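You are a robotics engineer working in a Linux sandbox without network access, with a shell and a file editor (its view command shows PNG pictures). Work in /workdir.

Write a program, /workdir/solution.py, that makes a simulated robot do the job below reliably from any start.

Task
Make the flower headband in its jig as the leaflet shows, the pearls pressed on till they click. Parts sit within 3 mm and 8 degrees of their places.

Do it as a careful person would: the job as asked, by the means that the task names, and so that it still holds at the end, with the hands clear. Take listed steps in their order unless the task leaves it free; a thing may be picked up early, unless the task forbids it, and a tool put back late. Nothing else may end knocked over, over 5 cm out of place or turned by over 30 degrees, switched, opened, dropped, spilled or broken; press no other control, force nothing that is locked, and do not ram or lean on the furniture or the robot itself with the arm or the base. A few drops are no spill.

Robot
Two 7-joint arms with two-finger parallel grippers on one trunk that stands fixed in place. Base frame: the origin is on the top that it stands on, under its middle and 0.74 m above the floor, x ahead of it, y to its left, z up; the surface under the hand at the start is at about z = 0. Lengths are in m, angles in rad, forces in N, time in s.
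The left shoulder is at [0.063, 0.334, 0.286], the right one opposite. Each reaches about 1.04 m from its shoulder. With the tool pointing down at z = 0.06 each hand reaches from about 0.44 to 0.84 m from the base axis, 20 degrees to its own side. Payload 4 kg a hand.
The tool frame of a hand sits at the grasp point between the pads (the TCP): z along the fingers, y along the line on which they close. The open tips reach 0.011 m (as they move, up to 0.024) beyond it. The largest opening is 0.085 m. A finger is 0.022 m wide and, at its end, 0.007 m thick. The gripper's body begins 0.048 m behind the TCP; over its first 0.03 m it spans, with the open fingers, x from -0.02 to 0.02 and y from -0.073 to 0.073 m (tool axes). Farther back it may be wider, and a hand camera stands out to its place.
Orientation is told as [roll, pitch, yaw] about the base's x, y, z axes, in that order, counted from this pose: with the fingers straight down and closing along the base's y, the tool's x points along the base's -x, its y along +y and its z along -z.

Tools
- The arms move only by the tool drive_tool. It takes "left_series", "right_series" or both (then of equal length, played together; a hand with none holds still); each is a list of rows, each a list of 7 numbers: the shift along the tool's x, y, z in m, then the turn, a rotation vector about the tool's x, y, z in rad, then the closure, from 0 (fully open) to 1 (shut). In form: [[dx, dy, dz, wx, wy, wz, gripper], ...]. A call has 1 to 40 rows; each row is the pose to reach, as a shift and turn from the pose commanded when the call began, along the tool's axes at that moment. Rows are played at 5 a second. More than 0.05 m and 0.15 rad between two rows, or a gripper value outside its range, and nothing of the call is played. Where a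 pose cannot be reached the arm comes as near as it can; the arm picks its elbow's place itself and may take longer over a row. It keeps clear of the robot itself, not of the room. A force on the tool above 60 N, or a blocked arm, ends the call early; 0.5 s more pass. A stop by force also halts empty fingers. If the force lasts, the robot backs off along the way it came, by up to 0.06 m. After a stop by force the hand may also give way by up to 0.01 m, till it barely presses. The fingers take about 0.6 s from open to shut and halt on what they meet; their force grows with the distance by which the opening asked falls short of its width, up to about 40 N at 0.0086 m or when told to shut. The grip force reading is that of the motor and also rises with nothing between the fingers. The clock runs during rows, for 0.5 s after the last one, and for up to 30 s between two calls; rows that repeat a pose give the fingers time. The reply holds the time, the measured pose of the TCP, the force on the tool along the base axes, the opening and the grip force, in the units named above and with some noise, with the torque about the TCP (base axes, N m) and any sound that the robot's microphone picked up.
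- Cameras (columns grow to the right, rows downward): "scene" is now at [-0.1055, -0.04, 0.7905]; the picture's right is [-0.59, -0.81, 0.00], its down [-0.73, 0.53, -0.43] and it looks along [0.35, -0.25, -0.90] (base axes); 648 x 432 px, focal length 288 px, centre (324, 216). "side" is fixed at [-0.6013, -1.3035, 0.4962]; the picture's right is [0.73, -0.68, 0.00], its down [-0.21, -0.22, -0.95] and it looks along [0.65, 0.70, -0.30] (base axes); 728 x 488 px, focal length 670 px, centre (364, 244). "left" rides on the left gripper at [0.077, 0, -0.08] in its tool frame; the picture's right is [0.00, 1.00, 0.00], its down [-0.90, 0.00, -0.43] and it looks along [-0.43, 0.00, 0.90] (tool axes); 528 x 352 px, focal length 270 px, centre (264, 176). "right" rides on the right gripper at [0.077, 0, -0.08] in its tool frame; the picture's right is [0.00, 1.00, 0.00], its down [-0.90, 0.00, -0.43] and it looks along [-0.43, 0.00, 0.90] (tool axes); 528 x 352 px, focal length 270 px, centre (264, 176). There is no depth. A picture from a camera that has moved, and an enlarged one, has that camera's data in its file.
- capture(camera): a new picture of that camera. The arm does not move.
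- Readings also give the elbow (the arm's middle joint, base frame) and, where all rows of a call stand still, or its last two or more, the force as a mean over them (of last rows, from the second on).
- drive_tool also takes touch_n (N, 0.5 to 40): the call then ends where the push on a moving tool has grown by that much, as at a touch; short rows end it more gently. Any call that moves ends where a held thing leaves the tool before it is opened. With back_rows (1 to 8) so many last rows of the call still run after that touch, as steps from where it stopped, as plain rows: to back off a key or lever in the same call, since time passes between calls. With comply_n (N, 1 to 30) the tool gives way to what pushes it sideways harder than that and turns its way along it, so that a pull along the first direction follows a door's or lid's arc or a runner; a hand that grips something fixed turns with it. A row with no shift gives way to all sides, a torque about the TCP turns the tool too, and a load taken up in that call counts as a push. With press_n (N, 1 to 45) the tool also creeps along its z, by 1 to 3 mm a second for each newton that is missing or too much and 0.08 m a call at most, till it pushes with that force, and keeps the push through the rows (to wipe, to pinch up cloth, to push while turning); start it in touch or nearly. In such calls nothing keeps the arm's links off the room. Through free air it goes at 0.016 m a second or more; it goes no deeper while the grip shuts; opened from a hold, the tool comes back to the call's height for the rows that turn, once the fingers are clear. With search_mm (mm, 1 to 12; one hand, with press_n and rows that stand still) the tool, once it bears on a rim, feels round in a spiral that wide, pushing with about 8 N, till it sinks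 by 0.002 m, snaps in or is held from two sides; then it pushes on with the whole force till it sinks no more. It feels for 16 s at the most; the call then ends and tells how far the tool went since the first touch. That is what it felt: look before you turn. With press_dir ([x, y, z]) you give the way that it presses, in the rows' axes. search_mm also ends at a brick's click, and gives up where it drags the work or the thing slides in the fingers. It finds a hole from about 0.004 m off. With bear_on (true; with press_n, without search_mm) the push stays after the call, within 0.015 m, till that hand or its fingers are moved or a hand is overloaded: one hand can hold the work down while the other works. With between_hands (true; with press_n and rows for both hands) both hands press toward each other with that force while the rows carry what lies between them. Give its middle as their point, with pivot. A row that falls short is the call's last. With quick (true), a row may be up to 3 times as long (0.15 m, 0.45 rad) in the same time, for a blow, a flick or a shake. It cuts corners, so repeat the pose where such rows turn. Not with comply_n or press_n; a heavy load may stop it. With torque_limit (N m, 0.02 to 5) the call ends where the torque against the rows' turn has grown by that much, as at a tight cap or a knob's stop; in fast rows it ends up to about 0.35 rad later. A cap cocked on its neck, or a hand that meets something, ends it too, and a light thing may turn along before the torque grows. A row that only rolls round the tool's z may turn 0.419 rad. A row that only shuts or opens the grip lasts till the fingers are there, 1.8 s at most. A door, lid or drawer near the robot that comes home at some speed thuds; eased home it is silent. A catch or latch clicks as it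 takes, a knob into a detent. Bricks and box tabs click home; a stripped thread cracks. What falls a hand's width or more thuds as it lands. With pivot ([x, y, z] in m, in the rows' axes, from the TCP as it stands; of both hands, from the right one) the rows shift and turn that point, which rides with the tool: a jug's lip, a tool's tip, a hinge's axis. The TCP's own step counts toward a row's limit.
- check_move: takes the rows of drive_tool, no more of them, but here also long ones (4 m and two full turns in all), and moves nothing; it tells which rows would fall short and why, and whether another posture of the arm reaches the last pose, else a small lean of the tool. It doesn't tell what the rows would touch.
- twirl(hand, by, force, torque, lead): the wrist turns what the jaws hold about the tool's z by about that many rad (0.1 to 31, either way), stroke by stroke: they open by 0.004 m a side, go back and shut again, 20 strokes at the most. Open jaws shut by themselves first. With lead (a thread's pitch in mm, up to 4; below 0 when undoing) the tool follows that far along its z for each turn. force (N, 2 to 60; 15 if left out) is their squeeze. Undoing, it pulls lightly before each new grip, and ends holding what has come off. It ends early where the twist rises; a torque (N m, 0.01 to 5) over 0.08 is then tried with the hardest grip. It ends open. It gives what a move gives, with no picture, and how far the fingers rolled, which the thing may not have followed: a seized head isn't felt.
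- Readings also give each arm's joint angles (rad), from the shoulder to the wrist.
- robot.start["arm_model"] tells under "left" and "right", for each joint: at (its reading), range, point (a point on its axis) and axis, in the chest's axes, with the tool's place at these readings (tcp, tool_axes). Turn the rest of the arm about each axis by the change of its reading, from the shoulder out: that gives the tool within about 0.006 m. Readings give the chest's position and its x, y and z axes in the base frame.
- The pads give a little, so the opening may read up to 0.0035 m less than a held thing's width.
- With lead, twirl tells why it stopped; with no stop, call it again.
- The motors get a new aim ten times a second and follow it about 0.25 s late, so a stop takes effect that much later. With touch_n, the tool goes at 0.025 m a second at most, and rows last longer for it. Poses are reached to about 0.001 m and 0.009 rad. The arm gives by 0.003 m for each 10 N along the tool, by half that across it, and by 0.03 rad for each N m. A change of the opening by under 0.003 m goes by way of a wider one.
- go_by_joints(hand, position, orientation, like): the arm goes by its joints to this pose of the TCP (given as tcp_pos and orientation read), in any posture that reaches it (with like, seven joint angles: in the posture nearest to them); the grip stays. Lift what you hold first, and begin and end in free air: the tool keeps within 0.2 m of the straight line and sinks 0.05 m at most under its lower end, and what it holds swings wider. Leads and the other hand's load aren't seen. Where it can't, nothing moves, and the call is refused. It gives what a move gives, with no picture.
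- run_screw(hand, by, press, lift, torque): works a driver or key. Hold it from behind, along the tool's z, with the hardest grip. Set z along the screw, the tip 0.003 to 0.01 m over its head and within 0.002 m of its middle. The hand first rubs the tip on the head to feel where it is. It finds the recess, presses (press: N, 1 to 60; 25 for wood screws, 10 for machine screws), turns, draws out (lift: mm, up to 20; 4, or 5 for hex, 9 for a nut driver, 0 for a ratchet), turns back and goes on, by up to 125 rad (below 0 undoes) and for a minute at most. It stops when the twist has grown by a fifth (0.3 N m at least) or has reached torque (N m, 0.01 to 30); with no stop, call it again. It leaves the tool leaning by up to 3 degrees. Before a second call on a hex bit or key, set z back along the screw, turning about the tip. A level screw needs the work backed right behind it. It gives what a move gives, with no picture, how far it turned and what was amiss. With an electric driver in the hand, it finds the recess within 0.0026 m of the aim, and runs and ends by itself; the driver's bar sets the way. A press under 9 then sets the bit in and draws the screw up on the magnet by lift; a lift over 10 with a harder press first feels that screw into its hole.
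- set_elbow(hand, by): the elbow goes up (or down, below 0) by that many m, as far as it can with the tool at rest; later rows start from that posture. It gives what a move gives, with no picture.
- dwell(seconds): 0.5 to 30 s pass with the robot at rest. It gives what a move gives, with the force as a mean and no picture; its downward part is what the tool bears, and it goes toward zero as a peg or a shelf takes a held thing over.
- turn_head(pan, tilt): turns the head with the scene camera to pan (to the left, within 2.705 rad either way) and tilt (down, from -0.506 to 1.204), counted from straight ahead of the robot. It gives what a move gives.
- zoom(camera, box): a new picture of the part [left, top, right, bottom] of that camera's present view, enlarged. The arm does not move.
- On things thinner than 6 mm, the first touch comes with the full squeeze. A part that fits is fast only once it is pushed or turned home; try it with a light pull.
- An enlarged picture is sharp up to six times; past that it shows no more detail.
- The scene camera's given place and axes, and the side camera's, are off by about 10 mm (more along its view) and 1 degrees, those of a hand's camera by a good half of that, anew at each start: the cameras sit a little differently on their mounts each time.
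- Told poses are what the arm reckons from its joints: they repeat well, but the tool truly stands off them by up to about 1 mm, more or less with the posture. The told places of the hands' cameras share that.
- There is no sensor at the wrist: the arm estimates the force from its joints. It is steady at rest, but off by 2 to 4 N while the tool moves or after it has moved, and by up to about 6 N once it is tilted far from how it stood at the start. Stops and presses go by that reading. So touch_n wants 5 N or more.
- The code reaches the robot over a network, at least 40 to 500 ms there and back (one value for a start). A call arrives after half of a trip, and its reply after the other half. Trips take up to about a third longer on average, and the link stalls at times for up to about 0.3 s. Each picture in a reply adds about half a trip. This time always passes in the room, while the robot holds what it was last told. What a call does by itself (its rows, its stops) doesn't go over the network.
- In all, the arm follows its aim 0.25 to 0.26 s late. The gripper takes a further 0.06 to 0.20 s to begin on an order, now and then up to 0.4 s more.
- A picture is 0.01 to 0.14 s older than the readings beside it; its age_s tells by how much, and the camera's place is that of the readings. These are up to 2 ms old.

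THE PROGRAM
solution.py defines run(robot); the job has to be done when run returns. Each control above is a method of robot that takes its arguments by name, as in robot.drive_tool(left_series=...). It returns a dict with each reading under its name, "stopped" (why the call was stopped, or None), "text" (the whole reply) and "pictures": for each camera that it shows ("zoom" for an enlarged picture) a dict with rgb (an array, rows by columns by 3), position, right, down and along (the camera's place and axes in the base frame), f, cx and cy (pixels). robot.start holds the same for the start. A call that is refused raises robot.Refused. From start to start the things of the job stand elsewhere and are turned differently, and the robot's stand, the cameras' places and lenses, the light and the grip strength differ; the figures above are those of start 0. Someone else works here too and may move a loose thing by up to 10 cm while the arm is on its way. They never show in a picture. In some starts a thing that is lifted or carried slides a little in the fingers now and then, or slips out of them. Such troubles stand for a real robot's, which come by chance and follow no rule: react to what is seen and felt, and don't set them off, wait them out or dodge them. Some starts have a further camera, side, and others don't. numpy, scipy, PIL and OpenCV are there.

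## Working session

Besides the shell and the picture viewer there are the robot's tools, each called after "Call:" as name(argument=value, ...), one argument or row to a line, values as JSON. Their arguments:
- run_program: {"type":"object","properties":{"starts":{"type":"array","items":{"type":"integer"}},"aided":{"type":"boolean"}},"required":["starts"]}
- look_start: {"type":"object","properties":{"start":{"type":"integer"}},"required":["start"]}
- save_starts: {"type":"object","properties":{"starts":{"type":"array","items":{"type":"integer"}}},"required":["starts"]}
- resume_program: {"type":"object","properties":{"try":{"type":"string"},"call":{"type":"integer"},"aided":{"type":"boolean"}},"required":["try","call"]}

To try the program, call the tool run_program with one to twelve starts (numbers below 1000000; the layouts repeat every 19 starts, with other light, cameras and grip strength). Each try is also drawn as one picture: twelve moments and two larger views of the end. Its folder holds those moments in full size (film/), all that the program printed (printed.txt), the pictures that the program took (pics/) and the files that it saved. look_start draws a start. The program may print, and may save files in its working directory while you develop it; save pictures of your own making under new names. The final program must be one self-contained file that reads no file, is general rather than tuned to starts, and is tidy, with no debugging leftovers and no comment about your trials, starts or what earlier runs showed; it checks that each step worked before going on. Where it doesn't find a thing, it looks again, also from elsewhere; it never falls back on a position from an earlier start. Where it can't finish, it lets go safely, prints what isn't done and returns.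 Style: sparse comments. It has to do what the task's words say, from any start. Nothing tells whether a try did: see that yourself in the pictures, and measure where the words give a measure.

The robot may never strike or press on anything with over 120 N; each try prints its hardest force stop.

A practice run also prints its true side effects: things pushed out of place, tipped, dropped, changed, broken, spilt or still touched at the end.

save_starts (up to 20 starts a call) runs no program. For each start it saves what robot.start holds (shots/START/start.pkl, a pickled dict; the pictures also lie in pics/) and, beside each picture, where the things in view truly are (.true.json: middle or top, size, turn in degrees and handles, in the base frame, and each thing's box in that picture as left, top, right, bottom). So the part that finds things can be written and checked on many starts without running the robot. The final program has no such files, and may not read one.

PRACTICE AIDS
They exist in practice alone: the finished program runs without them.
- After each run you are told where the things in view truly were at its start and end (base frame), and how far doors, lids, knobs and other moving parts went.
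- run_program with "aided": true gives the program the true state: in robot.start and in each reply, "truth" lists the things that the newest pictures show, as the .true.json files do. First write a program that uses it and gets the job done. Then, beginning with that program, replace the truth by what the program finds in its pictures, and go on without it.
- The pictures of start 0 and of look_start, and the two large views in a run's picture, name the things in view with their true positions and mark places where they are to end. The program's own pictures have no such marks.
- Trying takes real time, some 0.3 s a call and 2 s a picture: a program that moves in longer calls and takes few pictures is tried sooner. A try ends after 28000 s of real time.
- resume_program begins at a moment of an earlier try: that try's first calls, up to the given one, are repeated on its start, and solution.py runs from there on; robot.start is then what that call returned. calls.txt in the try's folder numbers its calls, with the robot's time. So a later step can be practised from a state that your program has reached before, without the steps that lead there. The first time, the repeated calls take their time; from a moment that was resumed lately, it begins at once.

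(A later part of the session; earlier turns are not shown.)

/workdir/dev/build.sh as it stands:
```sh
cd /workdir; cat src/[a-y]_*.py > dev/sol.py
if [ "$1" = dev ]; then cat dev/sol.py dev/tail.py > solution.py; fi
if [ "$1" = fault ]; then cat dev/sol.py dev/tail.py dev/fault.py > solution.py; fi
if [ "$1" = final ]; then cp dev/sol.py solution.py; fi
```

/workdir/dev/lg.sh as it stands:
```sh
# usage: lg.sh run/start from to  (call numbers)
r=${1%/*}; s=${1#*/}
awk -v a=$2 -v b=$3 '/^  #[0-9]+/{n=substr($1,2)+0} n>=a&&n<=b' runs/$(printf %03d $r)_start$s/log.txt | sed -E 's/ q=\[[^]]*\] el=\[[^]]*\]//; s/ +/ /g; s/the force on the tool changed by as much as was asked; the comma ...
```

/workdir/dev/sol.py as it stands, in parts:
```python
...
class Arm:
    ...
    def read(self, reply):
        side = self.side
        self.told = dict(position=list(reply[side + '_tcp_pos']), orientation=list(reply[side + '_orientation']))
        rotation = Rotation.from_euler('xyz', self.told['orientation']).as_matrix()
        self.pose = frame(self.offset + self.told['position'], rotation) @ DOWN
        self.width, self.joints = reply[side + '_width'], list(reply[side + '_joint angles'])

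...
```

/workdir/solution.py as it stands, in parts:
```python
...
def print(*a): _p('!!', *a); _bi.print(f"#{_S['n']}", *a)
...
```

```bash
cd /workdir; head -5 runs/029_start27/printed.txt | cut -c1-160; grep -E "BAND|LOOKOUT|faced" runs/029_start27/log.txt | cut -c1-150 | head -70; grep -h "slipped\|left the tool\|leaves" runs/029_start27/log.txt | cut -c1-250 | head -20
```

```text
#82 band (jig): it slipped out of the fingers; looking again
#102 band (jig): it slipped out of the fingers; looking again
#147 straightened band jig
#176 blue (right): it slipped out of the fingers; looking again
#198 found blue at [ 55.51 -55.21  30.25] tilt 51 (true 50, off [ 1.   -0.38 -0.75])
  faced left travel [ 0.81 -0.05 -0.13  1.61 -0.01  1.58  1.22]
LOOKOUT l [ 0.24 -0.33  0.08] q3 0.22
  faced right travel [-0.39 -0.06 -0.04  1.62 -0.    1.58 -1.2 ]
LOOKOUT r [-0.04 -0.24 -0.21] q3 -0.126
  faced right recover [ 0.55 -0.06  0.1   1.61  0.01  1.59 -1.18]
  faced right recover [ 0.59 -0.06 -0.09  1.61 -0.01  1.59 -0.94]
BAND r 0 off [ 1.41 -0.29] 0.95 max 2.4 at lookout 0.005 q3 0.138
BAND r 0 off [0.67 0.1 ] -0.04 max 0.7 at lookout 0.005 q3 0.127
  faced right travel [-0.86 -0.06  0.01  1.61  0.    1.59 -0.07]
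BAND r 1 off [1.03 0.07] 0.23 max 1.3 at lookout 0.006 q3 -0.283
  faced right recover [-0.53 -0.05 -0.16  1.6  -0.01  1.59 -0.04]
BAND r 1 off [-0.44 -1.27] -1.53 max 3.4 at lookout 0.010 q3 -0.396
  faced right recover [-0.46 -0.06 -0.09  1.61 -0.01  1.59  1.22]
  faced left travel [ 0.92 -0.06 -0.04  1.62 -0.    1.58  0.06]
BAND l 1 off [-1.19 -1.29] -1.44 max 3.7 at lookout 0.005 q3 -0.065
BAND l 1 off [-0.68  0.05] -0.29 max 1.0 at lookout 0.005 q3 -0.087
BAND l 1 off [-0.38  0.22] -0.32 max 0.7 at lookout 0.004 q3 -0.089
  faced left recover [ 0.92 -0.06 -0.04  1.62 -0.    1.58  0.07]
  faced right travel [-0.38 -0.05 -0.03  1.6  -0.    1.59  0.43]
  faced right travel [-0.32 -0.06  0.02  1.61  0.    1.59  0.46]
  faced left travel [ 0.89 -0.06 -0.06  1.62 -0.    1.58  0.08]
BAND l 1 off [-0.52 -0.08] -0.29 max 0.9 at lookout 0.005 q3 -0.096
  faced left recover [ 0.89 -0.05 -0.07  1.61  0.    1.58  0.07]
  faced right travel [ 0.14 -0.05 -0.03  1.61  0.    1.59 -0.78]
BAND r 3 off [0.41 1.03] 0.51 max 1.8 at lookout 0.003 q3 -0.03
BAND r 3 off [ 0.41 -1.36] 0.38 max 1.4 at lookout 0.003 q3 -0.021
BAND r 3 off [ 0.39 -1.37] 0.39 max 1.4 at lookout 0.003 q3 -0.021
  faced right recover [-0.89 -0.06 -0.01  1.61  0.    1.59 -0.06]
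BAND r 4 off [ 2.13 -0.8 ] 1.42 max 3.5 at lookout 0.007 q3 -0.182
BAND r 4 off [ 0.35 -0.73] -0.61 max 1.6 at lookout 0.003 q3 -0.164
BAND r 4 off [ 0.29 -0.58] -0.57 max 1.4 at lookout 0.003 q3 -0.166
  faced right recover [-0.42 -0.05 -0.05  1.61 -0.01  1.59 -0.04]
BAND r 4 off [ 1.1  -1.39] 0.25 max 1.8 at lookout 0.007 q3 0.112
BAND r 4 off [ 0.62 -0.48] -0.46 max 1.4 at lookout 0.005 q3 0.11
BAND r 4 off [ 0.62 -0.53] -0.44 max 1.4 at lookout 0.005 q3 0.11
  faced right recover [-0.35 -0.05  0.01  1.61  0.    1.59 -0.06]
BAND r 4 off [ 0.5  -0.35] -0.45 max 1.2 at lookout 0.004 q3 -0.321
  faced right recover [-0.57 -0.05 -0.2   1.6  -0.01  1.59 -0.05]
BAND r 4 off [ 0.55 -0.2 ] -0.47 max 1.2 at lookout 0.004 q3 -0.527
  faced right recover [-0.38 -0.06 -0.03  1.61 -0.    1.59 -0.06]
  faced left travel [ 0.88 -0.05 -0.07  1.61 -0.01  1.58  0.08]
BAND l 4 off [ 0.06 -0.29] -0.54 max 1.0 at lookout 0.004 q3 -0.072
  faced left recover [ 0.92 -0.05 -0.04  1.61  0.    1.59  0.06]
  faced right travel [-0.42 -0.05 -0.06  1.61 -0.    1.59 -0.  ]
BAND r 4 off [ 0.62 -0.33] -0.43 max 1.3 at lookout 0.002 q3 -0.059
  faced right recover [-0.32 -0.06  0.03  1.61  0.01  1.59 -0.07]
BAND r 4 off [ 0.53 -0.09] -0.51 max 1.2 at lookout 0.004 q3 -0.094
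  faced right recover [-0.35 -0.06  0.    1.61  0.    1.59 -0.07]
BAND r 11 off [ 1.14 -1.04] -1.33 max 3.3 at lookout 0.005 q3 -0.093
BAND r 11 off [-0.24 -0.92] -0.20 max 1.2 at lookout 0.002 q3 -0.082
BAND r 11 off [-0.21 -0.64] -0.14 max 0.9 at lookout 0.003 q3 -0.08
  #82 t=124.2 r n=11 p=[ 273.7 -203.7   76.1] w=0.0 F=[-1.3, 2.8, -1.5] q=[ 0.57  0.34  0.06  2.46 -0.07  0.34 -1.09] el=[ 0.18 -0.26  0.68]  stopped in row 11 (right hand): the held thing left the tool; the commanded pose is now the measured one 
!! band (jig): it slipped out of the fingers; looking again
!! band (jig): it slipped out of the fingers; looking again
!! blue (right): it slipped out of the fingers; looking again
  #414 t=603.8 r n=9 p=[ 292.6 -501.3   89.3] w=44.4 F=[0.1, 0.3, -0.4] q=[-0.42  0.36  0.27  2.33 -0.22  0.47 -0.95] el=[ 0.19 -0.4   0.68]  stopped in row 6 (right hand): the held thing left the tool; the commanded pose is now the measured one 
!! green (middle): it slipped out of the fingers; looking again
  #490 t=692.5 r n=14 p=[ 315.1 -412.5   93.2] w=16.1 F=[-0.6, 3.4, 1.0] q=[-0.34  0.32 -0.02  2.37  0.02  0.45 -0.89] el=[ 0.18 -0.38  0.69]  stopped in row 14 (right hand): the held thing left the tool; the commanded pose is now the measured one 
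!! yellow (right): it slipped out of the fingers; looking again
  #742 t=1019.8 r n=3 p=[ 263.9 -390.5   46.5] w=17.6 F=[-0.8, 0.5, -1.0] q=[-0.41  0.5  -0.02  2.42 -0.14  0.43 -0.19] el=[ 0.24 -0.41  0.66]  stopped in row 3 (right hand): the held thing left the tool; the commanded pose is now the measured one 
!! yellow (right): it slipped out of the fingers; looking again
```

```bash
cd /workdir; for s in 19 20 21 22 23 24 25 26 28 29 30; do echo "== $s"; grep -E "calibrate arc x6|BAND|LOOKOUT" runs/029_start$s/log.txt | sed -E 's/ d=\[.*//; s/ at lookout//' | cut -c1-90 | awk '!/calibrate/ || (++n%2==0)' | paste -sd'|' | sed 's/  */ /g'; done; grep -c "refused" runs/029_*/log.txt | paste -sd' '
```

```text
== 19
 fit7 calibrate arc x6 p=[ 270.59 -474.89 12. ] yaw=0.2|LOOKOUT r [0.18 0.1 0.2 ] q3 -0.255|BAND r 0 off [0.21 0.05] 0.08 max 0.3 0.004 q3 -0.269|BAND r 11 off [-0.01 0.36] 0.01 max 0.4 0.004 q3 0.178
== 20
 fit7 calibrate arc x6 p=[270.42 -74.28 12. ] yaw=0.2|LOOKOUT l [-0.31 -0.12 0.1 ] q3 0.225| fit16 calibrate arc x6 p=[271.88 -74.56 12. ] yaw=-0.1|LOOKOUT r [ 0.04 -0.19 0.2 ] q3 0.452|BAND r 0 off [-0.75 1.36] 0.08 max 1.7 0.004 q3 0.565|BAND l 11 off [-0.62 0.48] -0.32 max 0.9 0.004 q3 -0.155
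== 21
 fit7 calibrate arc x6 p=[ 270.15 -474.34 12. ] yaw=0.1|LOOKOUT r [ 0.07 0.07 -0. ] q3 0.019|BAND r 0 off [-0.06 -0.1 ] -0.07 max 0.2 0.004 q3 -0.684|BAND r 9 off [-0.03 -0.68] 0.19 max 0.7 0.002 q3 0.398|BAND r 10 off [0.29 0.2 ] 0.07 max 0.5 0.005 q3 0.072|BAND r 11 off [ 0.3 -0.35] 0.12 max 0.5 0.005 q3 0.173
== 22
 fit7 calibrate arc x6 p=[269.05 -74.88 12. ] yaw=0.1|LOOKOUT l [ 0.15 0. -0.19] q3 0.367| fit16 calibrate arc x6 p=[269.23 -75.1 12. ] yaw=0.1|LOOKOUT r [-0.09 0.15 -0.44] q3 0.457|BAND r 0 off [ 0.19 -0.07] 0.60 max 0.9 0.002 q3 0.323|BAND l 11 off [-0.72 0.68] -0.42 max 1.2 0.005 q3 0.017
== 23
 fit7 calibrate arc x6 p=[269.36 25.79 12. ] yaw=0.3|LOOKOUT r [ 0.2 0.45 -0.61] q3 0.387| fit16 calibrate arc x6 p=[269.92 25.52 12. ] yaw=0.3|LOOKOUT l [ 0.05 -0.06 -0.05] q3 0.271|BAND r 0 off [-0.18 0.03] 0.29 max 0.5 0.006 q3 0.005|BAND l 11 off [0.23 0.26] -0.29 max 0.5 0.003 q3 -0.113|BAND l 11 off [0.34 0.67] -0.62 max 0.9 0.003 q3 -0.119
== 24
 fit7 calibrate arc x6 p=[219.34 75.74 12. ] yaw=0.2|LOOKOUT r [-0.08 0. 0.03] q3 0.353| fit16 calibrate arc x6 p=[218.83 76.3 12. ] yaw=-0.5|LOOKOUT l [-0.03 -0.15 -0.13] q3 -0.38|BAND r 0 off [-0.65 0.71] 0.27 max 1.3 0.006 q3 -0.103|BAND l 11 off [-0.39 -0.17] -0.28 max 0.8 0.006 q3 0.211
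== 25
 fit7 calibrate arc x6 p=[ 243.57 -143.93 12. ] yaw=44.9|LOOKOUT l [-0.05 -0.09 0.16] q3 0.346| fit16 calibrate arc x6 p=[ 243.11 -144.64 12. ] yaw=44.9|LOOKOUT r [ 0.2 0.04 -0.18] q3 -0.143|BAND l 0 off [-0.59 -0.03] 0.12 max 0.7 0.006 q3 -0.007|BAND r 11 off [-0.2 -0.03] -0.37 max 0.7 0.005 q3 -0.602
== 26
 fit7 calibrate arc x6 p=[270.55 25.27 12. ] yaw=0.2|LOOKOUT r [-0.03 -0.33 0.23] q3 0.4| fit16 calibrate arc x6 p=[270.32 25.88 12. ] yaw=0.1|LOOKOUT l [ 0.49 -0.13 -0.37] q3 0.29|BAND r 0 off [-0.52 0.16] -0.39 max 0.9 0.004 q3 -0.11|BAND l 11 off [-0.3 -0.68] 0.36 max 0.7 0.008 q3 0.232
== 28
 fit7 calibrate arc x6 p=[269.32 -75.84 12. ] yaw=0.1|LOOKOUT l [ 0.04 0.04 -0.43] q3 0.358| fit16 calibrate arc x6 p=[269.76 -75.55 12. ] yaw=-0.2|LOOKOUT r [ 0.26 0.01 -0.43] q3 -0.496|BAND r 0 off [0.67 0.36] 0.00 max 0.8 0.005 q3 -0.48|BAND r 11 off [-0.45 -1.48] 0.88 max 1.5 0.007 q3 -0.152|BAND r 11 off [ 0.4 -0.49] 0.11 max 0.6 0.003 q3 -0.159|BAND r 11 off [ 0.39 -0.49] 0.10 max 0.6 0.003 q3 -0.159
== 29
 fit7 calibrate arc x6 p=[ 269.32 -173.82 12. ] yaw=0.3|LOOKOUT l [-0.01 0.24 0.08] q3 0.358| fit16 calibrate arc x6 p=[ 270. -174.22 12. ] yaw=0.5|LOOKOUT r [-0.08 -0.01 -0.13] q3 0.119|BAND r 0 off [0.26 0.38] 0.32 max 0.9 0.004 q3 -0.197|BAND r 4 off [-0.02 -0.41] 0.00 max 0.4 0.005 q3 0.182|BAND r 11 off [-0.26 0.6 ] -0.40 max 0.7 0.005 q3 0.283
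== 30
 fit7 calibrate arc x6 p=[269.99 125.47 12. ] yaw=-0.0|LOOKOUT r [ 0.19 0.27 -0.31] q3 0.347| fit16 calibrate arc x6 p=[269.98 125.89 12. ] yaw=0.0|LOOKOUT l [-0.05 0.2 0.13] q3 -0.463|BAND l 0 off [-0.15 0.65] -0.01 max 0.7 0.008 q3 -0.103|BAND l 11 off [-0.38 0.69] -0.13 max 0.8 0.006 q3 -0.148
runs/029_start19/log.txt:0 runs/029_start20/log.txt:0 runs/029_start21/log.txt:0 runs/029_start22/log.txt:0 runs/029_start23/log.txt:0 runs/029_start24/log.txt:0 runs/029_start25/log.txt:0 runs/029_start26/log.txt:0 runs/029_start27/log.txt:0 runs/029_start28/log.txt:0 runs/029_start29/log.txt:0 runs/029_start30/log.txt:0
```

```bash
cd /workdir; for d in runs/*_start27; do echo $d $(grep -c slipped $d/printed.txt); done; for b in 023 024 025 026 027 028 029; do echo $b $(for d in runs/${b}_*; do echo "${d##*start}:$(grep -c slipped $d/printed.txt)"; done); done; sh dev/lg.sh 29/27 72 84 200;  sh dev/lg.sh 29/27 92 103 200
```

```text
runs/015_start27 5
runs/016_start27 4
runs/017_start27 16
runs/019_start27 1
runs/020_start27 2
runs/021_start27 10
runs/022_start27 0
runs/025_start27 2
runs/029_start27 6
023 200:0 201:0 202:1 203:0 204:1 205:0 206:0 207:0 208:0 209:0 210:0 211:1
024 212:0 213:0 214:0 215:0 216:0 217:0 218:0 219:0 220:0 221:0 222:0 229:0
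025 20:0 214:1 215:0 218:0 22:0 27:2 29:0 34:0
026 300:0 301:0 302:0 303:0 304:1 305:0 306:0 307:1 308:0 309:0 310:0 311:0
027 19:0 21:1 301:1 304:0
028 19:0 21:1 24:0 25:0 28:0 31:0
029 19:0 20:0 21:1 22:0 23:0 24:0 25:0 26:0 27:6 28:0 29:0 30:0
 #73 t=111.4 r n=5 p=[185. -62.1 88.9] w=19.1 F=[-1.0, 2.7, -0.9] 
 #74 pic 22 right grasp
 fit19 grasp band p=[ 206.56 -118.59 0 ] yaw=132.6 tilt=0.0 d=[-0.05 -0.64 0 ] [0 0 -0.22] shares=[0.83, 0.84, 0.82] | truth d=[ 1.55 1.5 0 ] yaw=43.0 tilt=0
 #75 t=113.2 r n=3 p=[185.2 -61.6 57.7] w=19.1 F=[-0.6, 2.6, 0.5] 
 err=[ 0.06 -0.39 -0.9 ] [ 0.17 0 -0.1 ]
 #76 t=114.5 r n=3 p=[185.1 -60.8 46.7] w=19.1 F=[-0.6, 0.9, 0.7] 
 err=[-0.04 0.41 0.1 ] [ 0.29 0.11 -0.16]
 #77 t=116.4 r n=6 p=[184.7 -61.5 28.9] w=19.1 F=[0.6, 1.2, 0.7] {'touch_n': 8} 
 err=[-0.44 -0.29 0.3 ] [0.23 0. 0.3 ]
 #78 t=118.1 r n=3 p=[184.7 -61.5 28.9] w=4.8 F=[0.3, 1.9, 0.1] 
 #79 t=119.6 r n=4 p=[185. -61.2 37. ] w=4.8 F=[-0.8, 1.8, -0.5] 
 err=[-0.14 0.01 0.4 ] [-0.23 0.23 0.42]
 #80 t=121.2 r n=4 p=[185.4 -61.1 77.1] w=4.8 F=[1.1, 1.3, -0.6] 
 err=[0.35 0.1 0.35] [-0.26 -0.19 0.05]
 #82 t=124.2 r n=11 p=[ 273.7 -203.7 76.1] w=0.0 F=[-1.3, 2.8, -1.5] stopped in row 11 (right hand): the held thing left the tool; the commanded pose is now the measured one 
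!! band (jig): it slipped out of the fingers; looking again
 #83 t=125.7 r n=3 p=[ 273.2 -203. 76. ] w=12.8 F=[-1.3, 2.1, -2.2] 
 #84 t=127.4 r n=5 p=[ 272.8 -202.9 135.9] w=12.8 F=[-0.7, 1.1, -2.8] 
 err=[-0.9 0.8 -0.2] [0 0 -0.11]
 #92 pic 24 right inspect
 fit20 inspect band p=[ 223.01 -205.23 0.06] yaw=104.1 tilt=0.0 d=[ 1.53 -0.42 -3.94] [ 0. 0 2.12] shares=[0.78, 0.8, 0.79] | truth d=[0.68 1.11 0.06] yaw=14.0 tilt=0
 plan right lean=0 hold=[ 57.02 -23.04 25.92] w=0.005 twist=-55->-98
 #95 t=139.1 r n=7 p=[ 231.7 -144.4 88. ] w=19.1 F=[-1.9, 1.7, -0.8] 
 #96 pic 25 right grasp
 fit21 grasp band p=[ 223.29 -205.29 0 ] yaw=104.0 tilt=0.0 d=[-0.12 -0.27 0 ] [0 0 -0.12] shares=[0.79, 0.82, 0.8] | truth d=[ 0.97 1.06 0 ] yaw=14.0 tilt=0
 #97 t=141.0 r n=3 p=[ 232.2 -144.8 58.8] w=19.1 F=[-1.8, 1.3, 0.9] 
 err=[ 0.05 -0.19 0.23] [0 0.23 0.28]
 #98 t=142.3 r n=3 p=[ 232.4 -144.9 47. ] w=19.1 F=[-0.6, 1.2, 0.8] 
 err=[ 0.25 -0.29 0.43] [0 0.23 0.28]
 #99 t=144.2 r n=6 p=[ 231.9 -144.7 28.3] w=19.1 F=[-0.4, 1.7, 0.4] {'touch_n': 8} 
 err=[-0.25 -0.09 -0.27] [-0.23 -0.29 0 ]
 #100 t=145.9 r n=3 p=[ 232. -144.6 28.4] w=4.8 F=[0.0, 1.5, 0.6] 
 #101 t=147.2 r n=3 p=[ 232.1 -144.5 36.5] w=4.8 F=[1.0, 1.7, -1.7] 
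 err=[-0.05 0.11 -0.07] [-0.23 -0.29 0 ]
 #102 t=148.7 r n=4 p=[ 232.6 -144. 76.5] w=0.0 F=[0.1, 1.5, -2.3] 
!! band (jig): it slipped out of the fingers; looking again
 #103 t=150.2 r n=3 p=[ 232.5 -144.2 76.3] w=12.8 F=[0.1, 1.7, -2.0] 
```

View /workdir/runs/029_start27/film.png

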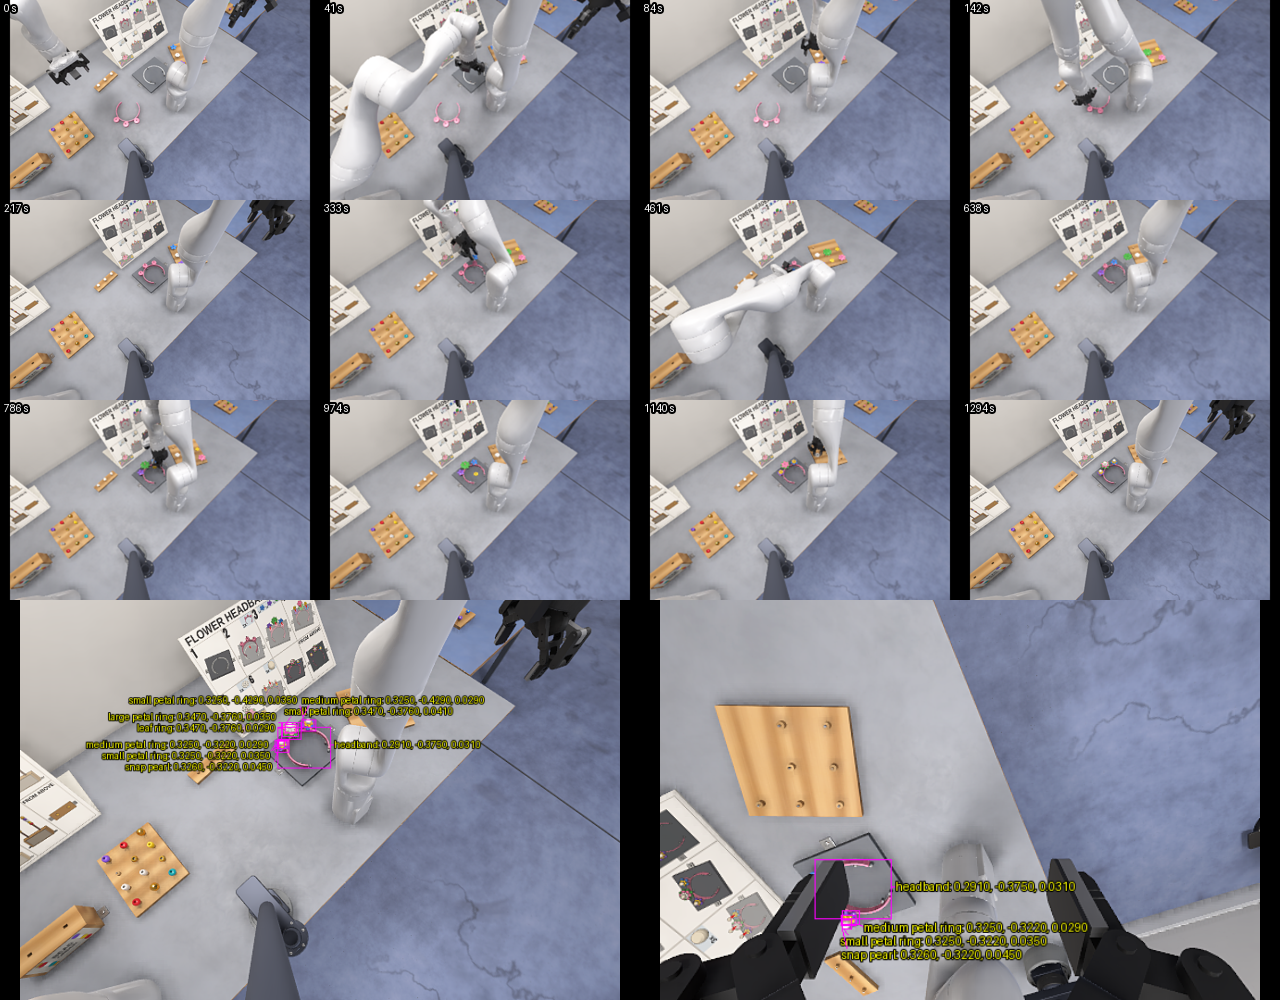

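```bash
cd /workdir; rm -rf src_v9; cp -r src src_v9; sh dev/build.sh; cat dev/sol.py dev/tail.py dev/exp_tab.py > solution.py; python3 -c "import ast;ast.parse(open('solution.py').read())"
```

```text
(no output)
```

Call:
run_program(
  starts=[28,24,20,23,34,36],
  aided=true,
)

```text
start 28: the program ran to its end; ended at 1007 s after 776 calls; force stops 0; side effects: none; picture: runs/030_start28/film.png
truly, at the start (base frame, m): headband middle [0.133, 0.145, 0.019], turned -18.0 degrees; leaf ring middle [0.299, -0.363, 0.023], turned -95.0 degrees; large petal ring middle [0.224, -0.424, 0.023], turned -95.0 degrees; small petal ring middle [0.305, -0.295, 0.023], turned -95.0 degrees; medium petal ring middle [0.236, -0.289, 0.023], turned -95.0 degrees; small petal ring middle [0.293, -0.431, 0.023], turned -95.0 degrees; medium petal ring middle [0.372, -0.301, 0.023], turned -95.0 degrees; small petal ring middle [0.23, -0.357, 0.023], turned -95.0 degrees; snap pearl middle [0.372, 0.198, 0.027], turned 91.0 degrees; snap pearl middle [0.373, 0.148, 0.027], turned 91.0 degrees; snap pearl middle [0.373, 0.098, 0.027], turned 91.0 degrees; leaflet middle [0.572, -0.146, 0.133], turned -101.0 degrees; petal board middle [0.296, -0.363, 0.013], turned -95.0 degrees; pearl board middle [0.373, 0.148, 0.012], turned -89.0 degrees
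truly, at the end (base frame, m): headband middle [0.292, -0.075, 0.031], turned -90.0 degrees; leaf ring middle [0.347, -0.074, 0.029], turned -90.0 degrees; large petal ring middle [0.347, -0.075, 0.035], turned -30.0 degrees; small petal ring middle [0.347, -0.075, 0.041], turned -45.0 degrees; medium petal ring middle [0.325, -0.021, 0.029], turned -90.0 degrees; small petal ring middle [0.325, -0.022, 0.035], turned -31.0 degrees; medium petal ring middle [0.325, -0.128, 0.029], turned -161.0 degrees; small petal ring middle [0.325, -0.128, 0.035], turned -30.0 degrees; snap pearl middle [0.325, -0.021, 0.045], turned 76.0 degrees; snap pearl middle [0.325, -0.128, 0.045], turned -10.0 degrees; snap pearl middle [0.347, -0.075, 0.051], turned 130.0 degrees
#196 yellow (right): it slipped out of the fingers; looking again
#224 found yellow at [   3.45 -126.36   -6.86] tilt 10 (true 10, off [-0.9  -0.88  0.14])
#346 TAB right 0.031 -1
#348 pearl (right): made-up; looking again
#379 found pearl at [  48.55 -140.71   -5.77] tilt 180 (true 180, off [-0.81 -0.24 -0.77])
#429 found pearl at [-9.43  1.55  8.04] tilt 97 (true 96, off [-0.75 -0.96  0.04])
#479 found pearl at [-10.4    3.92   7.  ] tilt 0 (true 0, off [-0.72 -0.6   0.  ])
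#544 TAB middle 0.031 -1
#546 pearl (middle): made-up; looking again
#580 found pearl at [  89.91 -163.8    -4.75] tilt 130 (true 133, off [-0.45 -0.35  0.25])
#630 found pearl at [-6.7  -0.42  7.16] tilt 132 (true 133, off [-0.02 -0.94  0.16])
#682 found pearl at [-7.23  1.37  7.67] tilt 98 (true 96, off [-0.54 -0.15 -0.33])
#734 found pearl at [-11.12   3.77   7.  ] tilt 0 (true 0, off [-0.43 -0.75  0.  ])
#776 SCORE ban 0.6/-0/0/0; blu 1.0/-0/1/0; pur 1.1/-0/0/0; gre 1.6/-0/0/0; yel 1.0/-0/0/0; yel 0.1/-0/-1/0; pin 0.6/-0/0/0; whi 0.6/-0/0/0; pea 1.0/-0/0/0; pea 1.1/-0/0/0; pea 0.6/-0/0/0
#776 END todo=0 faces=13 real=1395s cpu=77s

start 24: the program ran to its end; ended at 659 s after 544 calls; force stops 0; side effects: none; picture: runs/030_start24/film.png
truly, at the start (base frame, m): headband middle [0.235, 0.299, 0.019], turned -4.0 degrees; leaf ring middle [0.159, -0.142, 0.023], turned -87.0 degrees; large petal ring middle [0.093, -0.213, 0.023], turned -87.0 degrees; small petal ring middle [0.156, -0.074, 0.023], turned -87.0 degrees; medium petal ring middle [0.087, -0.077, 0.023], turned -87.0 degrees; small petal ring middle [0.162, -0.21, 0.023], turned -87.0 degrees; medium petal ring middle [0.223, -0.071, 0.023], turned -87.0 degrees; small petal ring middle [0.09, -0.145, 0.023], turned -87.0 degrees; snap pearl middle [0.36, 0.332, 0.027], turned 90.0 degrees; snap pearl middle [0.36, 0.282, 0.027], turned 90.0 degrees; snap pearl middle [0.36, 0.232, 0.027], turned 90.0 degrees; leaflet middle [0.54, 0.073, 0.133], turned -87.0 degrees; leaflet middle [0.563, 0.83, 0.133], turned -90.0 degrees; pearl board middle [0.36, 0.282, 0.012], turned -90.0 degrees; bead board middle [0.26, 0.615, 0.013], turned -90.0 degrees; petal board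 middle [0.156, -0.142, 0.013], turned -87.0 degrees
truly, at the end (base frame, m): headband middle [0.242, 0.075, 0.031], turned -90.0 degrees; leaf ring middle [0.297, 0.075, 0.029], turned -90.0 degrees; large petal ring middle [0.297, 0.075, 0.035], turned -90.0 degrees; small petal ring middle [0.297, 0.075, 0.041], turned -44.0 degrees; medium petal ring middle [0.275, 0.128, 0.029], turned -18.0 degrees; small petal ring middle [0.276, 0.021, 0.035], turned -90.0 degrees; medium petal ring middle [0.276, 0.021, 0.029], turned -90.0 degrees; small petal ring middle [0.275, 0.129, 0.035], turned -30.0 degrees; snap pearl middle [0.276, 0.021, 0.045], turned 17.0 degrees; snap pearl middle [0.275, 0.128, 0.045], turned 91.0 degrees; snap pearl middle [0.297, 0.075, 0.051], turned -47.0 degrees; round bead middle [0.188, 0.565, 0.028], turned -90.0 degrees
#82 band (jig): it no longer lies where it did; looking again
#363 TAB right 0.031 1
#365 pearl (right): made-up; looking again
#396 found pearl at [-18.27 145.51  -5.  ] tilt 0 (true 0, off [-0.21  0.97  0.  ])
#468 TAB middle -0.011 1
#470 pearl (middle): made-up; looking again
#502 found pearl at [-42.04 136.32  -5.  ] tilt 0 (true 0, off [-1.01  0.89  0.  ])
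#544 SCORE ban 2.1/-0/0/0; blu 2.9/-0/0/0; pur 1.9/-0/0/0; gre 1.9/-0/0/0; yel 2.9/-0/0/0; yel 1.1/-0/0/0; pin 1.9/-0/0/0; whi 1.9/-0/1/0; pea 2.9/-0/0/0; pea 1.9/-0/0/0; pea 1.9/-0/0/0
#544 END todo=0 faces=11 real=909s cpu=50s

start 20: the program ran to its end; ended at 1016 s after 664 calls; force stops 0; side effects: none; picture: runs/030_start20/film.png
truly, at the start (base frame, m): headband middle [0.192, 0.153, 0.019], turned 77.0 degrees; leaf ring middle [0.284, -0.327, 0.023], turned -97.0 degrees; large petal ring middle [0.207, -0.386, 0.023], turned -97.0 degrees; small petal ring middle [0.293, -0.26, 0.023], turned -97.0 degrees; medium petal ring middle [0.225, -0.251, 0.023], turned -97.0 degrees; small petal ring middle [0.276, -0.395, 0.023], turned -97.0 degrees; medium petal ring middle [0.359, -0.268, 0.023], turned -97.0 degrees; small petal ring middle [0.216, -0.319, 0.023], turned -97.0 degrees; snap pearl middle [0.39, 0.101, 0.027], turned 100.0 degrees; snap pearl middle [0.399, 0.052, 0.027], turned 100.0 degrees; leaflet middle [0.549, -0.103, 0.133], turned -87.0 degrees; pearl board middle [0.39, 0.101, 0.012], turned -80.0 degrees; petal board middle [0.281, -0.327, 0.013], turned -97.0 degrees
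truly, at the end (base frame, m): headband middle [0.292, -0.075, 0.031], turned -90.0 degrees; leaf ring middle [0.346, -0.074, 0.029], turned -90.0 degrees; large petal ring middle [0.346, -0.074, 0.035], turned -90.0 degrees; small petal ring middle [0.346, -0.074, 0.041], turned -90.0 degrees; medium petal ring middle [0.325, -0.021, 0.029], turned -88.0 degrees; small petal ring middle [0.324, -0.021, 0.035], turned -30.0 degrees; medium petal ring middle [0.325, -0.128, 0.029], turned -90.0 degrees; small petal ring middle [0.325, -0.128, 0.035], turned -90.0 degrees; snap pearl middle [0.326, -0.128, 0.045], turned 1.0 degrees; snap pearl middle [0.325, -0.021, 0.045], turned 115.0 degrees; snap pearl middle [0.347, -0.074, 0.051], turned -125.0 degrees
#308 TAB right 0.031 1
#310 pearl (right): made-up; looking again
#340 found pearl at [ 50.15 113.19  -5.  ] tilt 0 (true 0, off [-0.06  0.59  0.  ])
#405 TAB middle -0.011 1
#407 pearl (middle): made-up; looking again
#439 found pearl at [-54.23 163.1   -5.39] tilt 180 (true 180, off [ 0.55  0.47 -0.39])
#448 pearl (middle): the fingers did not get it; looking again
#496 found pearl at [ 21.37 156.4   -5.51] tilt 180 (true 180, off [ 0.15  0.79 -0.51])
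#547 found pearl at [-11.69   5.3    7.59] tilt 98 (true 96, off [ 0.13  0.68 -0.41])
#599 found pearl at [-14.89  -0.85   7.  ] tilt 0 (true 0, off [-0.06  0.53  0.  ])
#644 straightened band jig
#664 SCORE ban 1.9/0/-0/0; blu 2.2/0/-0/0; pur 2.2/0/2/0; gre 2.9/0/-0/0; yel 2.2/0/-0/0; yel 3.2/0/-0/0; pin 2.9/0/-0/0; whi 2.9/0/-0/0; pea 57.6/6/0/0; pea 2.2/0/0/0; pea 1.9/0/0/0
#664 END todo=0 faces=12 real=1372s cpu=62s

start 23: the program ran to its end; ended at 785 s after 630 calls; force stops 0; side effects: none; picture: runs/030_start23/film.png
truly, at the start (base frame, m): headband middle [0.196, 0.304, 0.019], turned -1.0 degrees; leaf ring middle [0.312, -0.243, 0.023], turned -107.0 degrees; large petal ring middle [0.226, -0.287, 0.023], turned -107.0 degrees; small petal ring middle [0.332, -0.178, 0.023], turned -107.0 degrees; medium petal ring middle [0.266, -0.157, 0.023], turned -107.0 degrees; small petal ring middle [0.292, -0.308, 0.023], turned -107.0 degrees; medium petal ring middle [0.396, -0.198, 0.023], turned -107.0 degrees; small petal ring middle [0.246, -0.222, 0.023], turned -107.0 degrees; snap pearl middle [0.373, 0.237, 0.027], turned 104.0 degrees; snap pearl middle [0.385, 0.189, 0.027], turned 104.0 degrees; snap pearl middle [0.398, 0.141, 0.027], turned 104.0 degrees; leaflet middle [0.584, 0.058, 0.133], turned -93.0 degrees; pearl board middle [0.385, 0.189, 0.012], turned -76.0 degrees; petal board middle [0.309, -0.242, 0.013], turned -107.0 degrees; screw finial middle [0.382, 0.515, 0.03], turned 90.0 degrees; barrel bead middle [0.334, 0.515, 0.028], turned -90.0 degrees
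truly, at the end (base frame, m): headband middle [0.292, 0.025, 0.031], turned -90.0 degrees; leaf ring middle [0.347, 0.025, 0.029], turned -44.0 degrees; large petal ring middle [0.347, 0.025, 0.035], turned -90.0 degrees; small petal ring middle [0.347, 0.025, 0.041], turned -90.0 degrees; medium petal ring middle [0.325, 0.078, 0.029], turned -90.0 degrees; small petal ring middle [0.325, 0.079, 0.035], turned -90.0 degrees; medium petal ring middle [0.325, -0.028, 0.029], turned -90.0 degrees; small petal ring middle [0.325, -0.028, 0.035], turned -90.0 degrees; snap pearl middle [0.325, 0.078, 0.045], turned 74.0 degrees; snap pearl middle [0.325, -0.029, 0.045], turned -122.0 degrees; snap pearl middle [0.347, 0.025, 0.051], turned -78.0 degrees
#300 TAB right 0.031 1
#302 pearl (right): made-up; looking again
#332 found pearl at [ 44.57 133.12  -5.2 ] tilt 98 (true 96, off [-0.09 -0.17 -1.2 ])
#384 found pearl at [-12.13  -3.35   7.  ] tilt 0 (true 0, off [-0.23  0.12  0.  ])
#449 TAB middle 0.031 -1
#451 pearl (middle): made-up; looking again
#483 found pearl at [   9.84 -106.93    2.55] tilt 100 (true 100, off [-0.82  0.64 -0.45])
#534 found pearl at [-8.15 -0.5   7.09] tilt 98 (true 100, off [-0.26 -0.01 -0.91])
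#588 found pearl at [-14.74  -4.51   7.  ] tilt 0 (true 0, off [0.17 0.95 0.  ])
#630 SCORE ban 0.5/-0/-0/0; blu 0.6/-0/-0/0; pur 1.2/-0/-0/0; gre 0.9/-0/1/0; yel 0.6/-0/-0/0; yel 0.3/-0/-0/0; pin 0.9/-0/-0/0; whi 0.9/-0/-0/0; pea 1.4/-0/0/0; pea 1.2/-0/0/0; pea 0.9/-0/0/0
#630 END todo=0 faces=9 real=1126s cpu=58s

start 34: the program ran to its end; ended at 1045 s after 740 calls; force stops 0; side effects: none; picture: runs/030_start34/film.png
truly, at the start (base frame, m): headband middle [0.197, -0.148, 0.019], turned 146.0 degrees; leaf ring middle [0.219, -0.656, 0.023], turned -80.0 degrees; large petal ring middle [0.163, -0.735, 0.023], turned -80.0 degrees; small petal ring middle [0.207, -0.589, 0.023], turned -80.0 degrees; medium petal ring middle [0.139, -0.601, 0.023], turned -80.0 degrees; small petal ring middle [0.23, -0.723, 0.023], turned -80.0 degrees; medium petal ring middle [0.273, -0.578, 0.023], turned -80.0 degrees; small petal ring middle [0.151, -0.668, 0.023], turned -80.0 degrees; snap pearl middle [0.385, -0.092, 0.027], turned 80.0 degrees; snap pearl middle [0.376, -0.141, 0.027], turned 80.0 degrees; snap pearl middle [0.367, -0.191, 0.027], turned 80.0 degrees; petal board middle [0.216, -0.657, 0.013], turned -80.0 degrees; screw finial middle [0.382, 0.115, 0.03], turned 90.0 degrees; round bead middle [0.382, 0.165, 0.028], turned -90.0 degrees; barrel bead middle [0.334, 0.115, 0.028], turned -90.0 degrees; pearl board middle [0.376, -0.141, 0.012], turned -100.0 degrees
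truly, at the end (base frame, m): headband middle [0.292, -0.375, 0.031], turned -90.0 degrees; leaf ring middle [0.347, -0.376, 0.029], turned 0.0 degrees; large petal ring middle [0.347, -0.376, 0.035], turned -30.0 degrees; small petal ring middle [0.347, -0.376, 0.041], turned -45.0 degrees; medium petal ring middle [0.325, -0.322, 0.029], turned -18.0 degrees; small petal ring middle [0.325, -0.322, 0.035], turned -30.0 degrees; medium petal ring middle [0.325, -0.429, 0.029], turned -18.0 degrees; small petal ring middle [0.325, -0.429, 0.035], turned -30.0 degrees; snap pearl middle [0.325, -0.322, 0.045], turned 50.0 degrees; snap pearl middle [0.325, -0.429, 0.045], turned 123.0 degrees; snap pearl middle [0.347, -0.375, 0.051], turned -9.0 degrees
#312 TAB right -0.011 -1
#314 pearl (right): made-up; looking again
#346 found pearl at [-110.21  -98.96   -5.  ] tilt 0 (true 0, off [-0.45  1.6   0.  ])
#412 TAB middle 0.031 1
#414 pearl (middle): made-up; looking again
#447 found pearl at [ 91.56 138.5   -4.59] tilt 137 (true 133, off [-1.18 -0.37  0.41])
#497 found pearl at [-7.83  2.11  6.32] tilt 135 (true 133, off [-0.85  0.45 -0.68])
#547 found pearl at [-7.03  0.15  6.49] tilt 131 (true 133, off [-1.06  0.5  -0.51])
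#598 found pearl at [-8.06 -0.93  7.09] tilt 94 (true 96, off [-1.09  1.42 -0.91])
#648 found pearl at [-6.87  0.23  7.4 ] tilt 96 (true 96, off [-0.9   0.57 -0.6 ])
#699 found pearl at [-10.41  -5.82   7.  ] tilt 0 (true 0, off [-0.45  0.53  0.  ])
#740 SCORE ban 1.1/-0/0/0; blu 1.0/-0/0/0; pur 0.9/-0/0/0; gre 1.6/-0/0/0; yel 1.0/-0/0/0; yel 0.9/-0/0/0; pin 1.6/-0/0/0; whi 1.6/-0/0/0; pea 1.0/-0/0/0; pea 0.9/-0/0/0; pea 1.0/-0/0/0
#740 END todo=0 faces=12 real=1415s cpu=67s

start 36: the program ran to its end; ended at 779 s after 485 calls; force stops 0; side effects: none; picture: runs/030_start36/film.png
truly, at the start (base frame, m): headband middle [0.146, 0.176, 0.019], turned 71.0 degrees; leaf ring middle [0.29, -0.369, 0.023], turned -102.0 degrees; large petal ring middle [0.209, -0.422, 0.023], turned -102.0 degrees; small petal ring middle [0.304, -0.303, 0.023], turned -102.0 degrees; medium petal ring middle [0.236, -0.289, 0.023], turned -102.0 degrees; small petal ring middle [0.276, -0.436, 0.023], turned -102.0 degrees; medium petal ring middle [0.369, -0.316, 0.023], turned -102.0 degrees; small petal ring middle [0.223, -0.355, 0.023], turned -102.0 degrees; snap pearl middle [0.403, 0.194, 0.027], turned 97.0 degrees; snap pearl middle [0.409, 0.144, 0.027], turned 97.0 degrees; snap pearl middle [0.415, 0.095, 0.027], turned 97.0 degrees; leaflet middle [0.578, -0.06, 0.133], turned -85.0 degrees; pearl board middle [0.409, 0.144, 0.012], turned -83.0 degrees; petal board middle [0.287, -0.369, 0.013], turned -102.0 degrees; screw finial middle [0.382, 0.415, 0.03], turned 90.0 degrees
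truly, at the end (base frame, m): headband middle [0.292, -0.075, 0.031], turned -91.0 degrees; leaf ring middle [0.348, -0.075, 0.029], turned -91.0 degrees; large petal ring middle [0.347, -0.075, 0.035], turned -30.0 degrees; small petal ring middle [0.347, -0.076, 0.041], turned -46.0 degrees; medium petal ring middle [0.327, -0.021, 0.029], turned -88.0 degrees; small petal ring middle [0.326, -0.021, 0.035], turned -31.0 degrees; medium petal ring middle [0.325, -0.128, 0.029], turned -90.0 degrees; small petal ring middle [0.325, -0.129, 0.035], turned -90.0 degrees; snap pearl middle [0.325, -0.128, 0.045], turned 81.0 degrees; snap pearl middle [0.326, -0.021, 0.045], turned 67.0 degrees; snap pearl middle [0.347, -0.075, 0.051], turned 160.0 degrees
#300 TAB right 0.031 -1
#302 pearl (right): made-up; looking again
#391 found pearl at [ 120.69 -127.07   -4.14] tilt 100 (true 100, off [-0.18  0.41 -0.14])
#443 found pearl at [-12.47   5.59   7.  ] tilt 0 (true 0, off [-0.49 -0.08  0.  ])
#485 SCORE ban 0.2/0/-1/0; blu 0.6/0/0/0; pur 1.5/-0/2/0; gre 1.1/-0/-1/0; yel 0.4/0/0/0; yel 0.7/-0/-1/0; pin 0.2/-0/0/0; whi 0.8/-0/-1/0; pea 0.6/0/0/0; pea 0.7/-0/0/0; pea 0.2/-0/0/0
#485 END todo=0 faces=6 real=1018s cpu=41s
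```

```bash
cd /workdir; sh dev/build.sh final; awk 'length>120' solution.py; wc -l solution.py; md5sum solution.py; python3 -c "import ast;ast.parse(open('solution.py').read())"; grep -nE "open\(|pickle|truth|imwrite|np\.save|import " solution.py; grep -nE "^\s*#" solution.py; python3 - <<'EOF'
import ast,re
s=open('/workdir/solution.py').read(); t=ast.parse(s)
names=[n.name for n in ast.walk(t) if isinstance(n,(ast.FunctionDef,ast.ClassDef))]+[x.id for n in t.body if isinstance(n,ast.Assign) for tt in n.targets for x in ast.walk(tt) if isinstance(x,ast.Name)]
print('unused:',[n for n in names if len(re.findall(r'\b'+n+r'\b',s))<2])
EOF
```

```text
1773 solution.py
1f4a3c126dd82b23eb12165e09f4f22f  solution.py
2:from collections import namedtuple
3:from contextlib import suppress
4:import itertools
6:import cv2
7:import numpy as np
8:from scipy.ndimage import map_coordinates
9:from scipy.spatial.transform import Rotation
15:# The kit. The jig and the band share a frame: origin in the arc's centre, x to the middle post.
28:# Roughly, a pearl is a ball with a flat cut off it, and the hole in that.
35:# A petal ends in half an ellipse, cap; across is the ring's width between the fingers.
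44:# The leaflet's steps 3 to 6. Each ring has a petal pointing to the jig's right.
149:# ---------------------------------------------------------------- pictures
306:# ---------------------------------------------------------------- finding things roughly
466:# ---------------------------------------------------------------- measuring things exactly
504:        # The outline runs where the sight line grazes the rounded edge.
593:        # A part's own colour tells its outline from others; any change of colour places it more exactly.
705:    # A slight tilt hardly shows, and a pearl doesn't rest at one.
710:# ---------------------------------------------------------------- the arms
818:                # Rows count from the commanded pose, which isn't told: each free move corrects the guess at it.
865:        # The tool's readings stand a little off the camera's; everything is reckoned by the camera's.
872:# ---------------------------------------------------------------- planning
887:        # Shut fingertips fit wherever a part can lie.
912:        # A thin grip moves toward the fingertips' lower corner when the tool leans.
934:    # Let go too far from upright, a pearl rolls back; so from its crown it first goes onto its side.
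969:        # A pearl rolls back under the fingertips by half their way.
973:    # Leaning fingertips tend to slide over the part, so they come last.
998:            # Only the fingers may come near the table and the flowers.
1087:# ---------------------------------------------------------------- the job
1115:        # Its size tells its height only roughly; the click has told that it is home.
1160:    # ---- getting about
1203:    # ---- the jig and the cameras
1275:    # ---- finding the parts
1385:    # ---- what goes where
1446:    # ---- one step
1459:                    # Where a grip has failed, one across other petals may hold.
1547:            # In the hand's shade a part looks smaller, and so farther, than it is; a true slide shows sideways too.
1618:        # The band has play in the jig: the part on the post draws it back to its place.
1639:    # ---- parts that have fallen
1662:            # The leaflet stands loose: never toward it.
1688:            # Lying there, across its present line, it may be in better reach.
1694:            # By any other way back the wrist might fold over.
1697:            # It stands on its edge now, and is to fall onto the face that was up.
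1700:    # ---- checking
1726:        # The flowers hide the pads, and tell the band's turn better than what is left of its outline.
1755:            # Setting a flower right may shove the band, so the band is looked at last.
unused: ['run']
```

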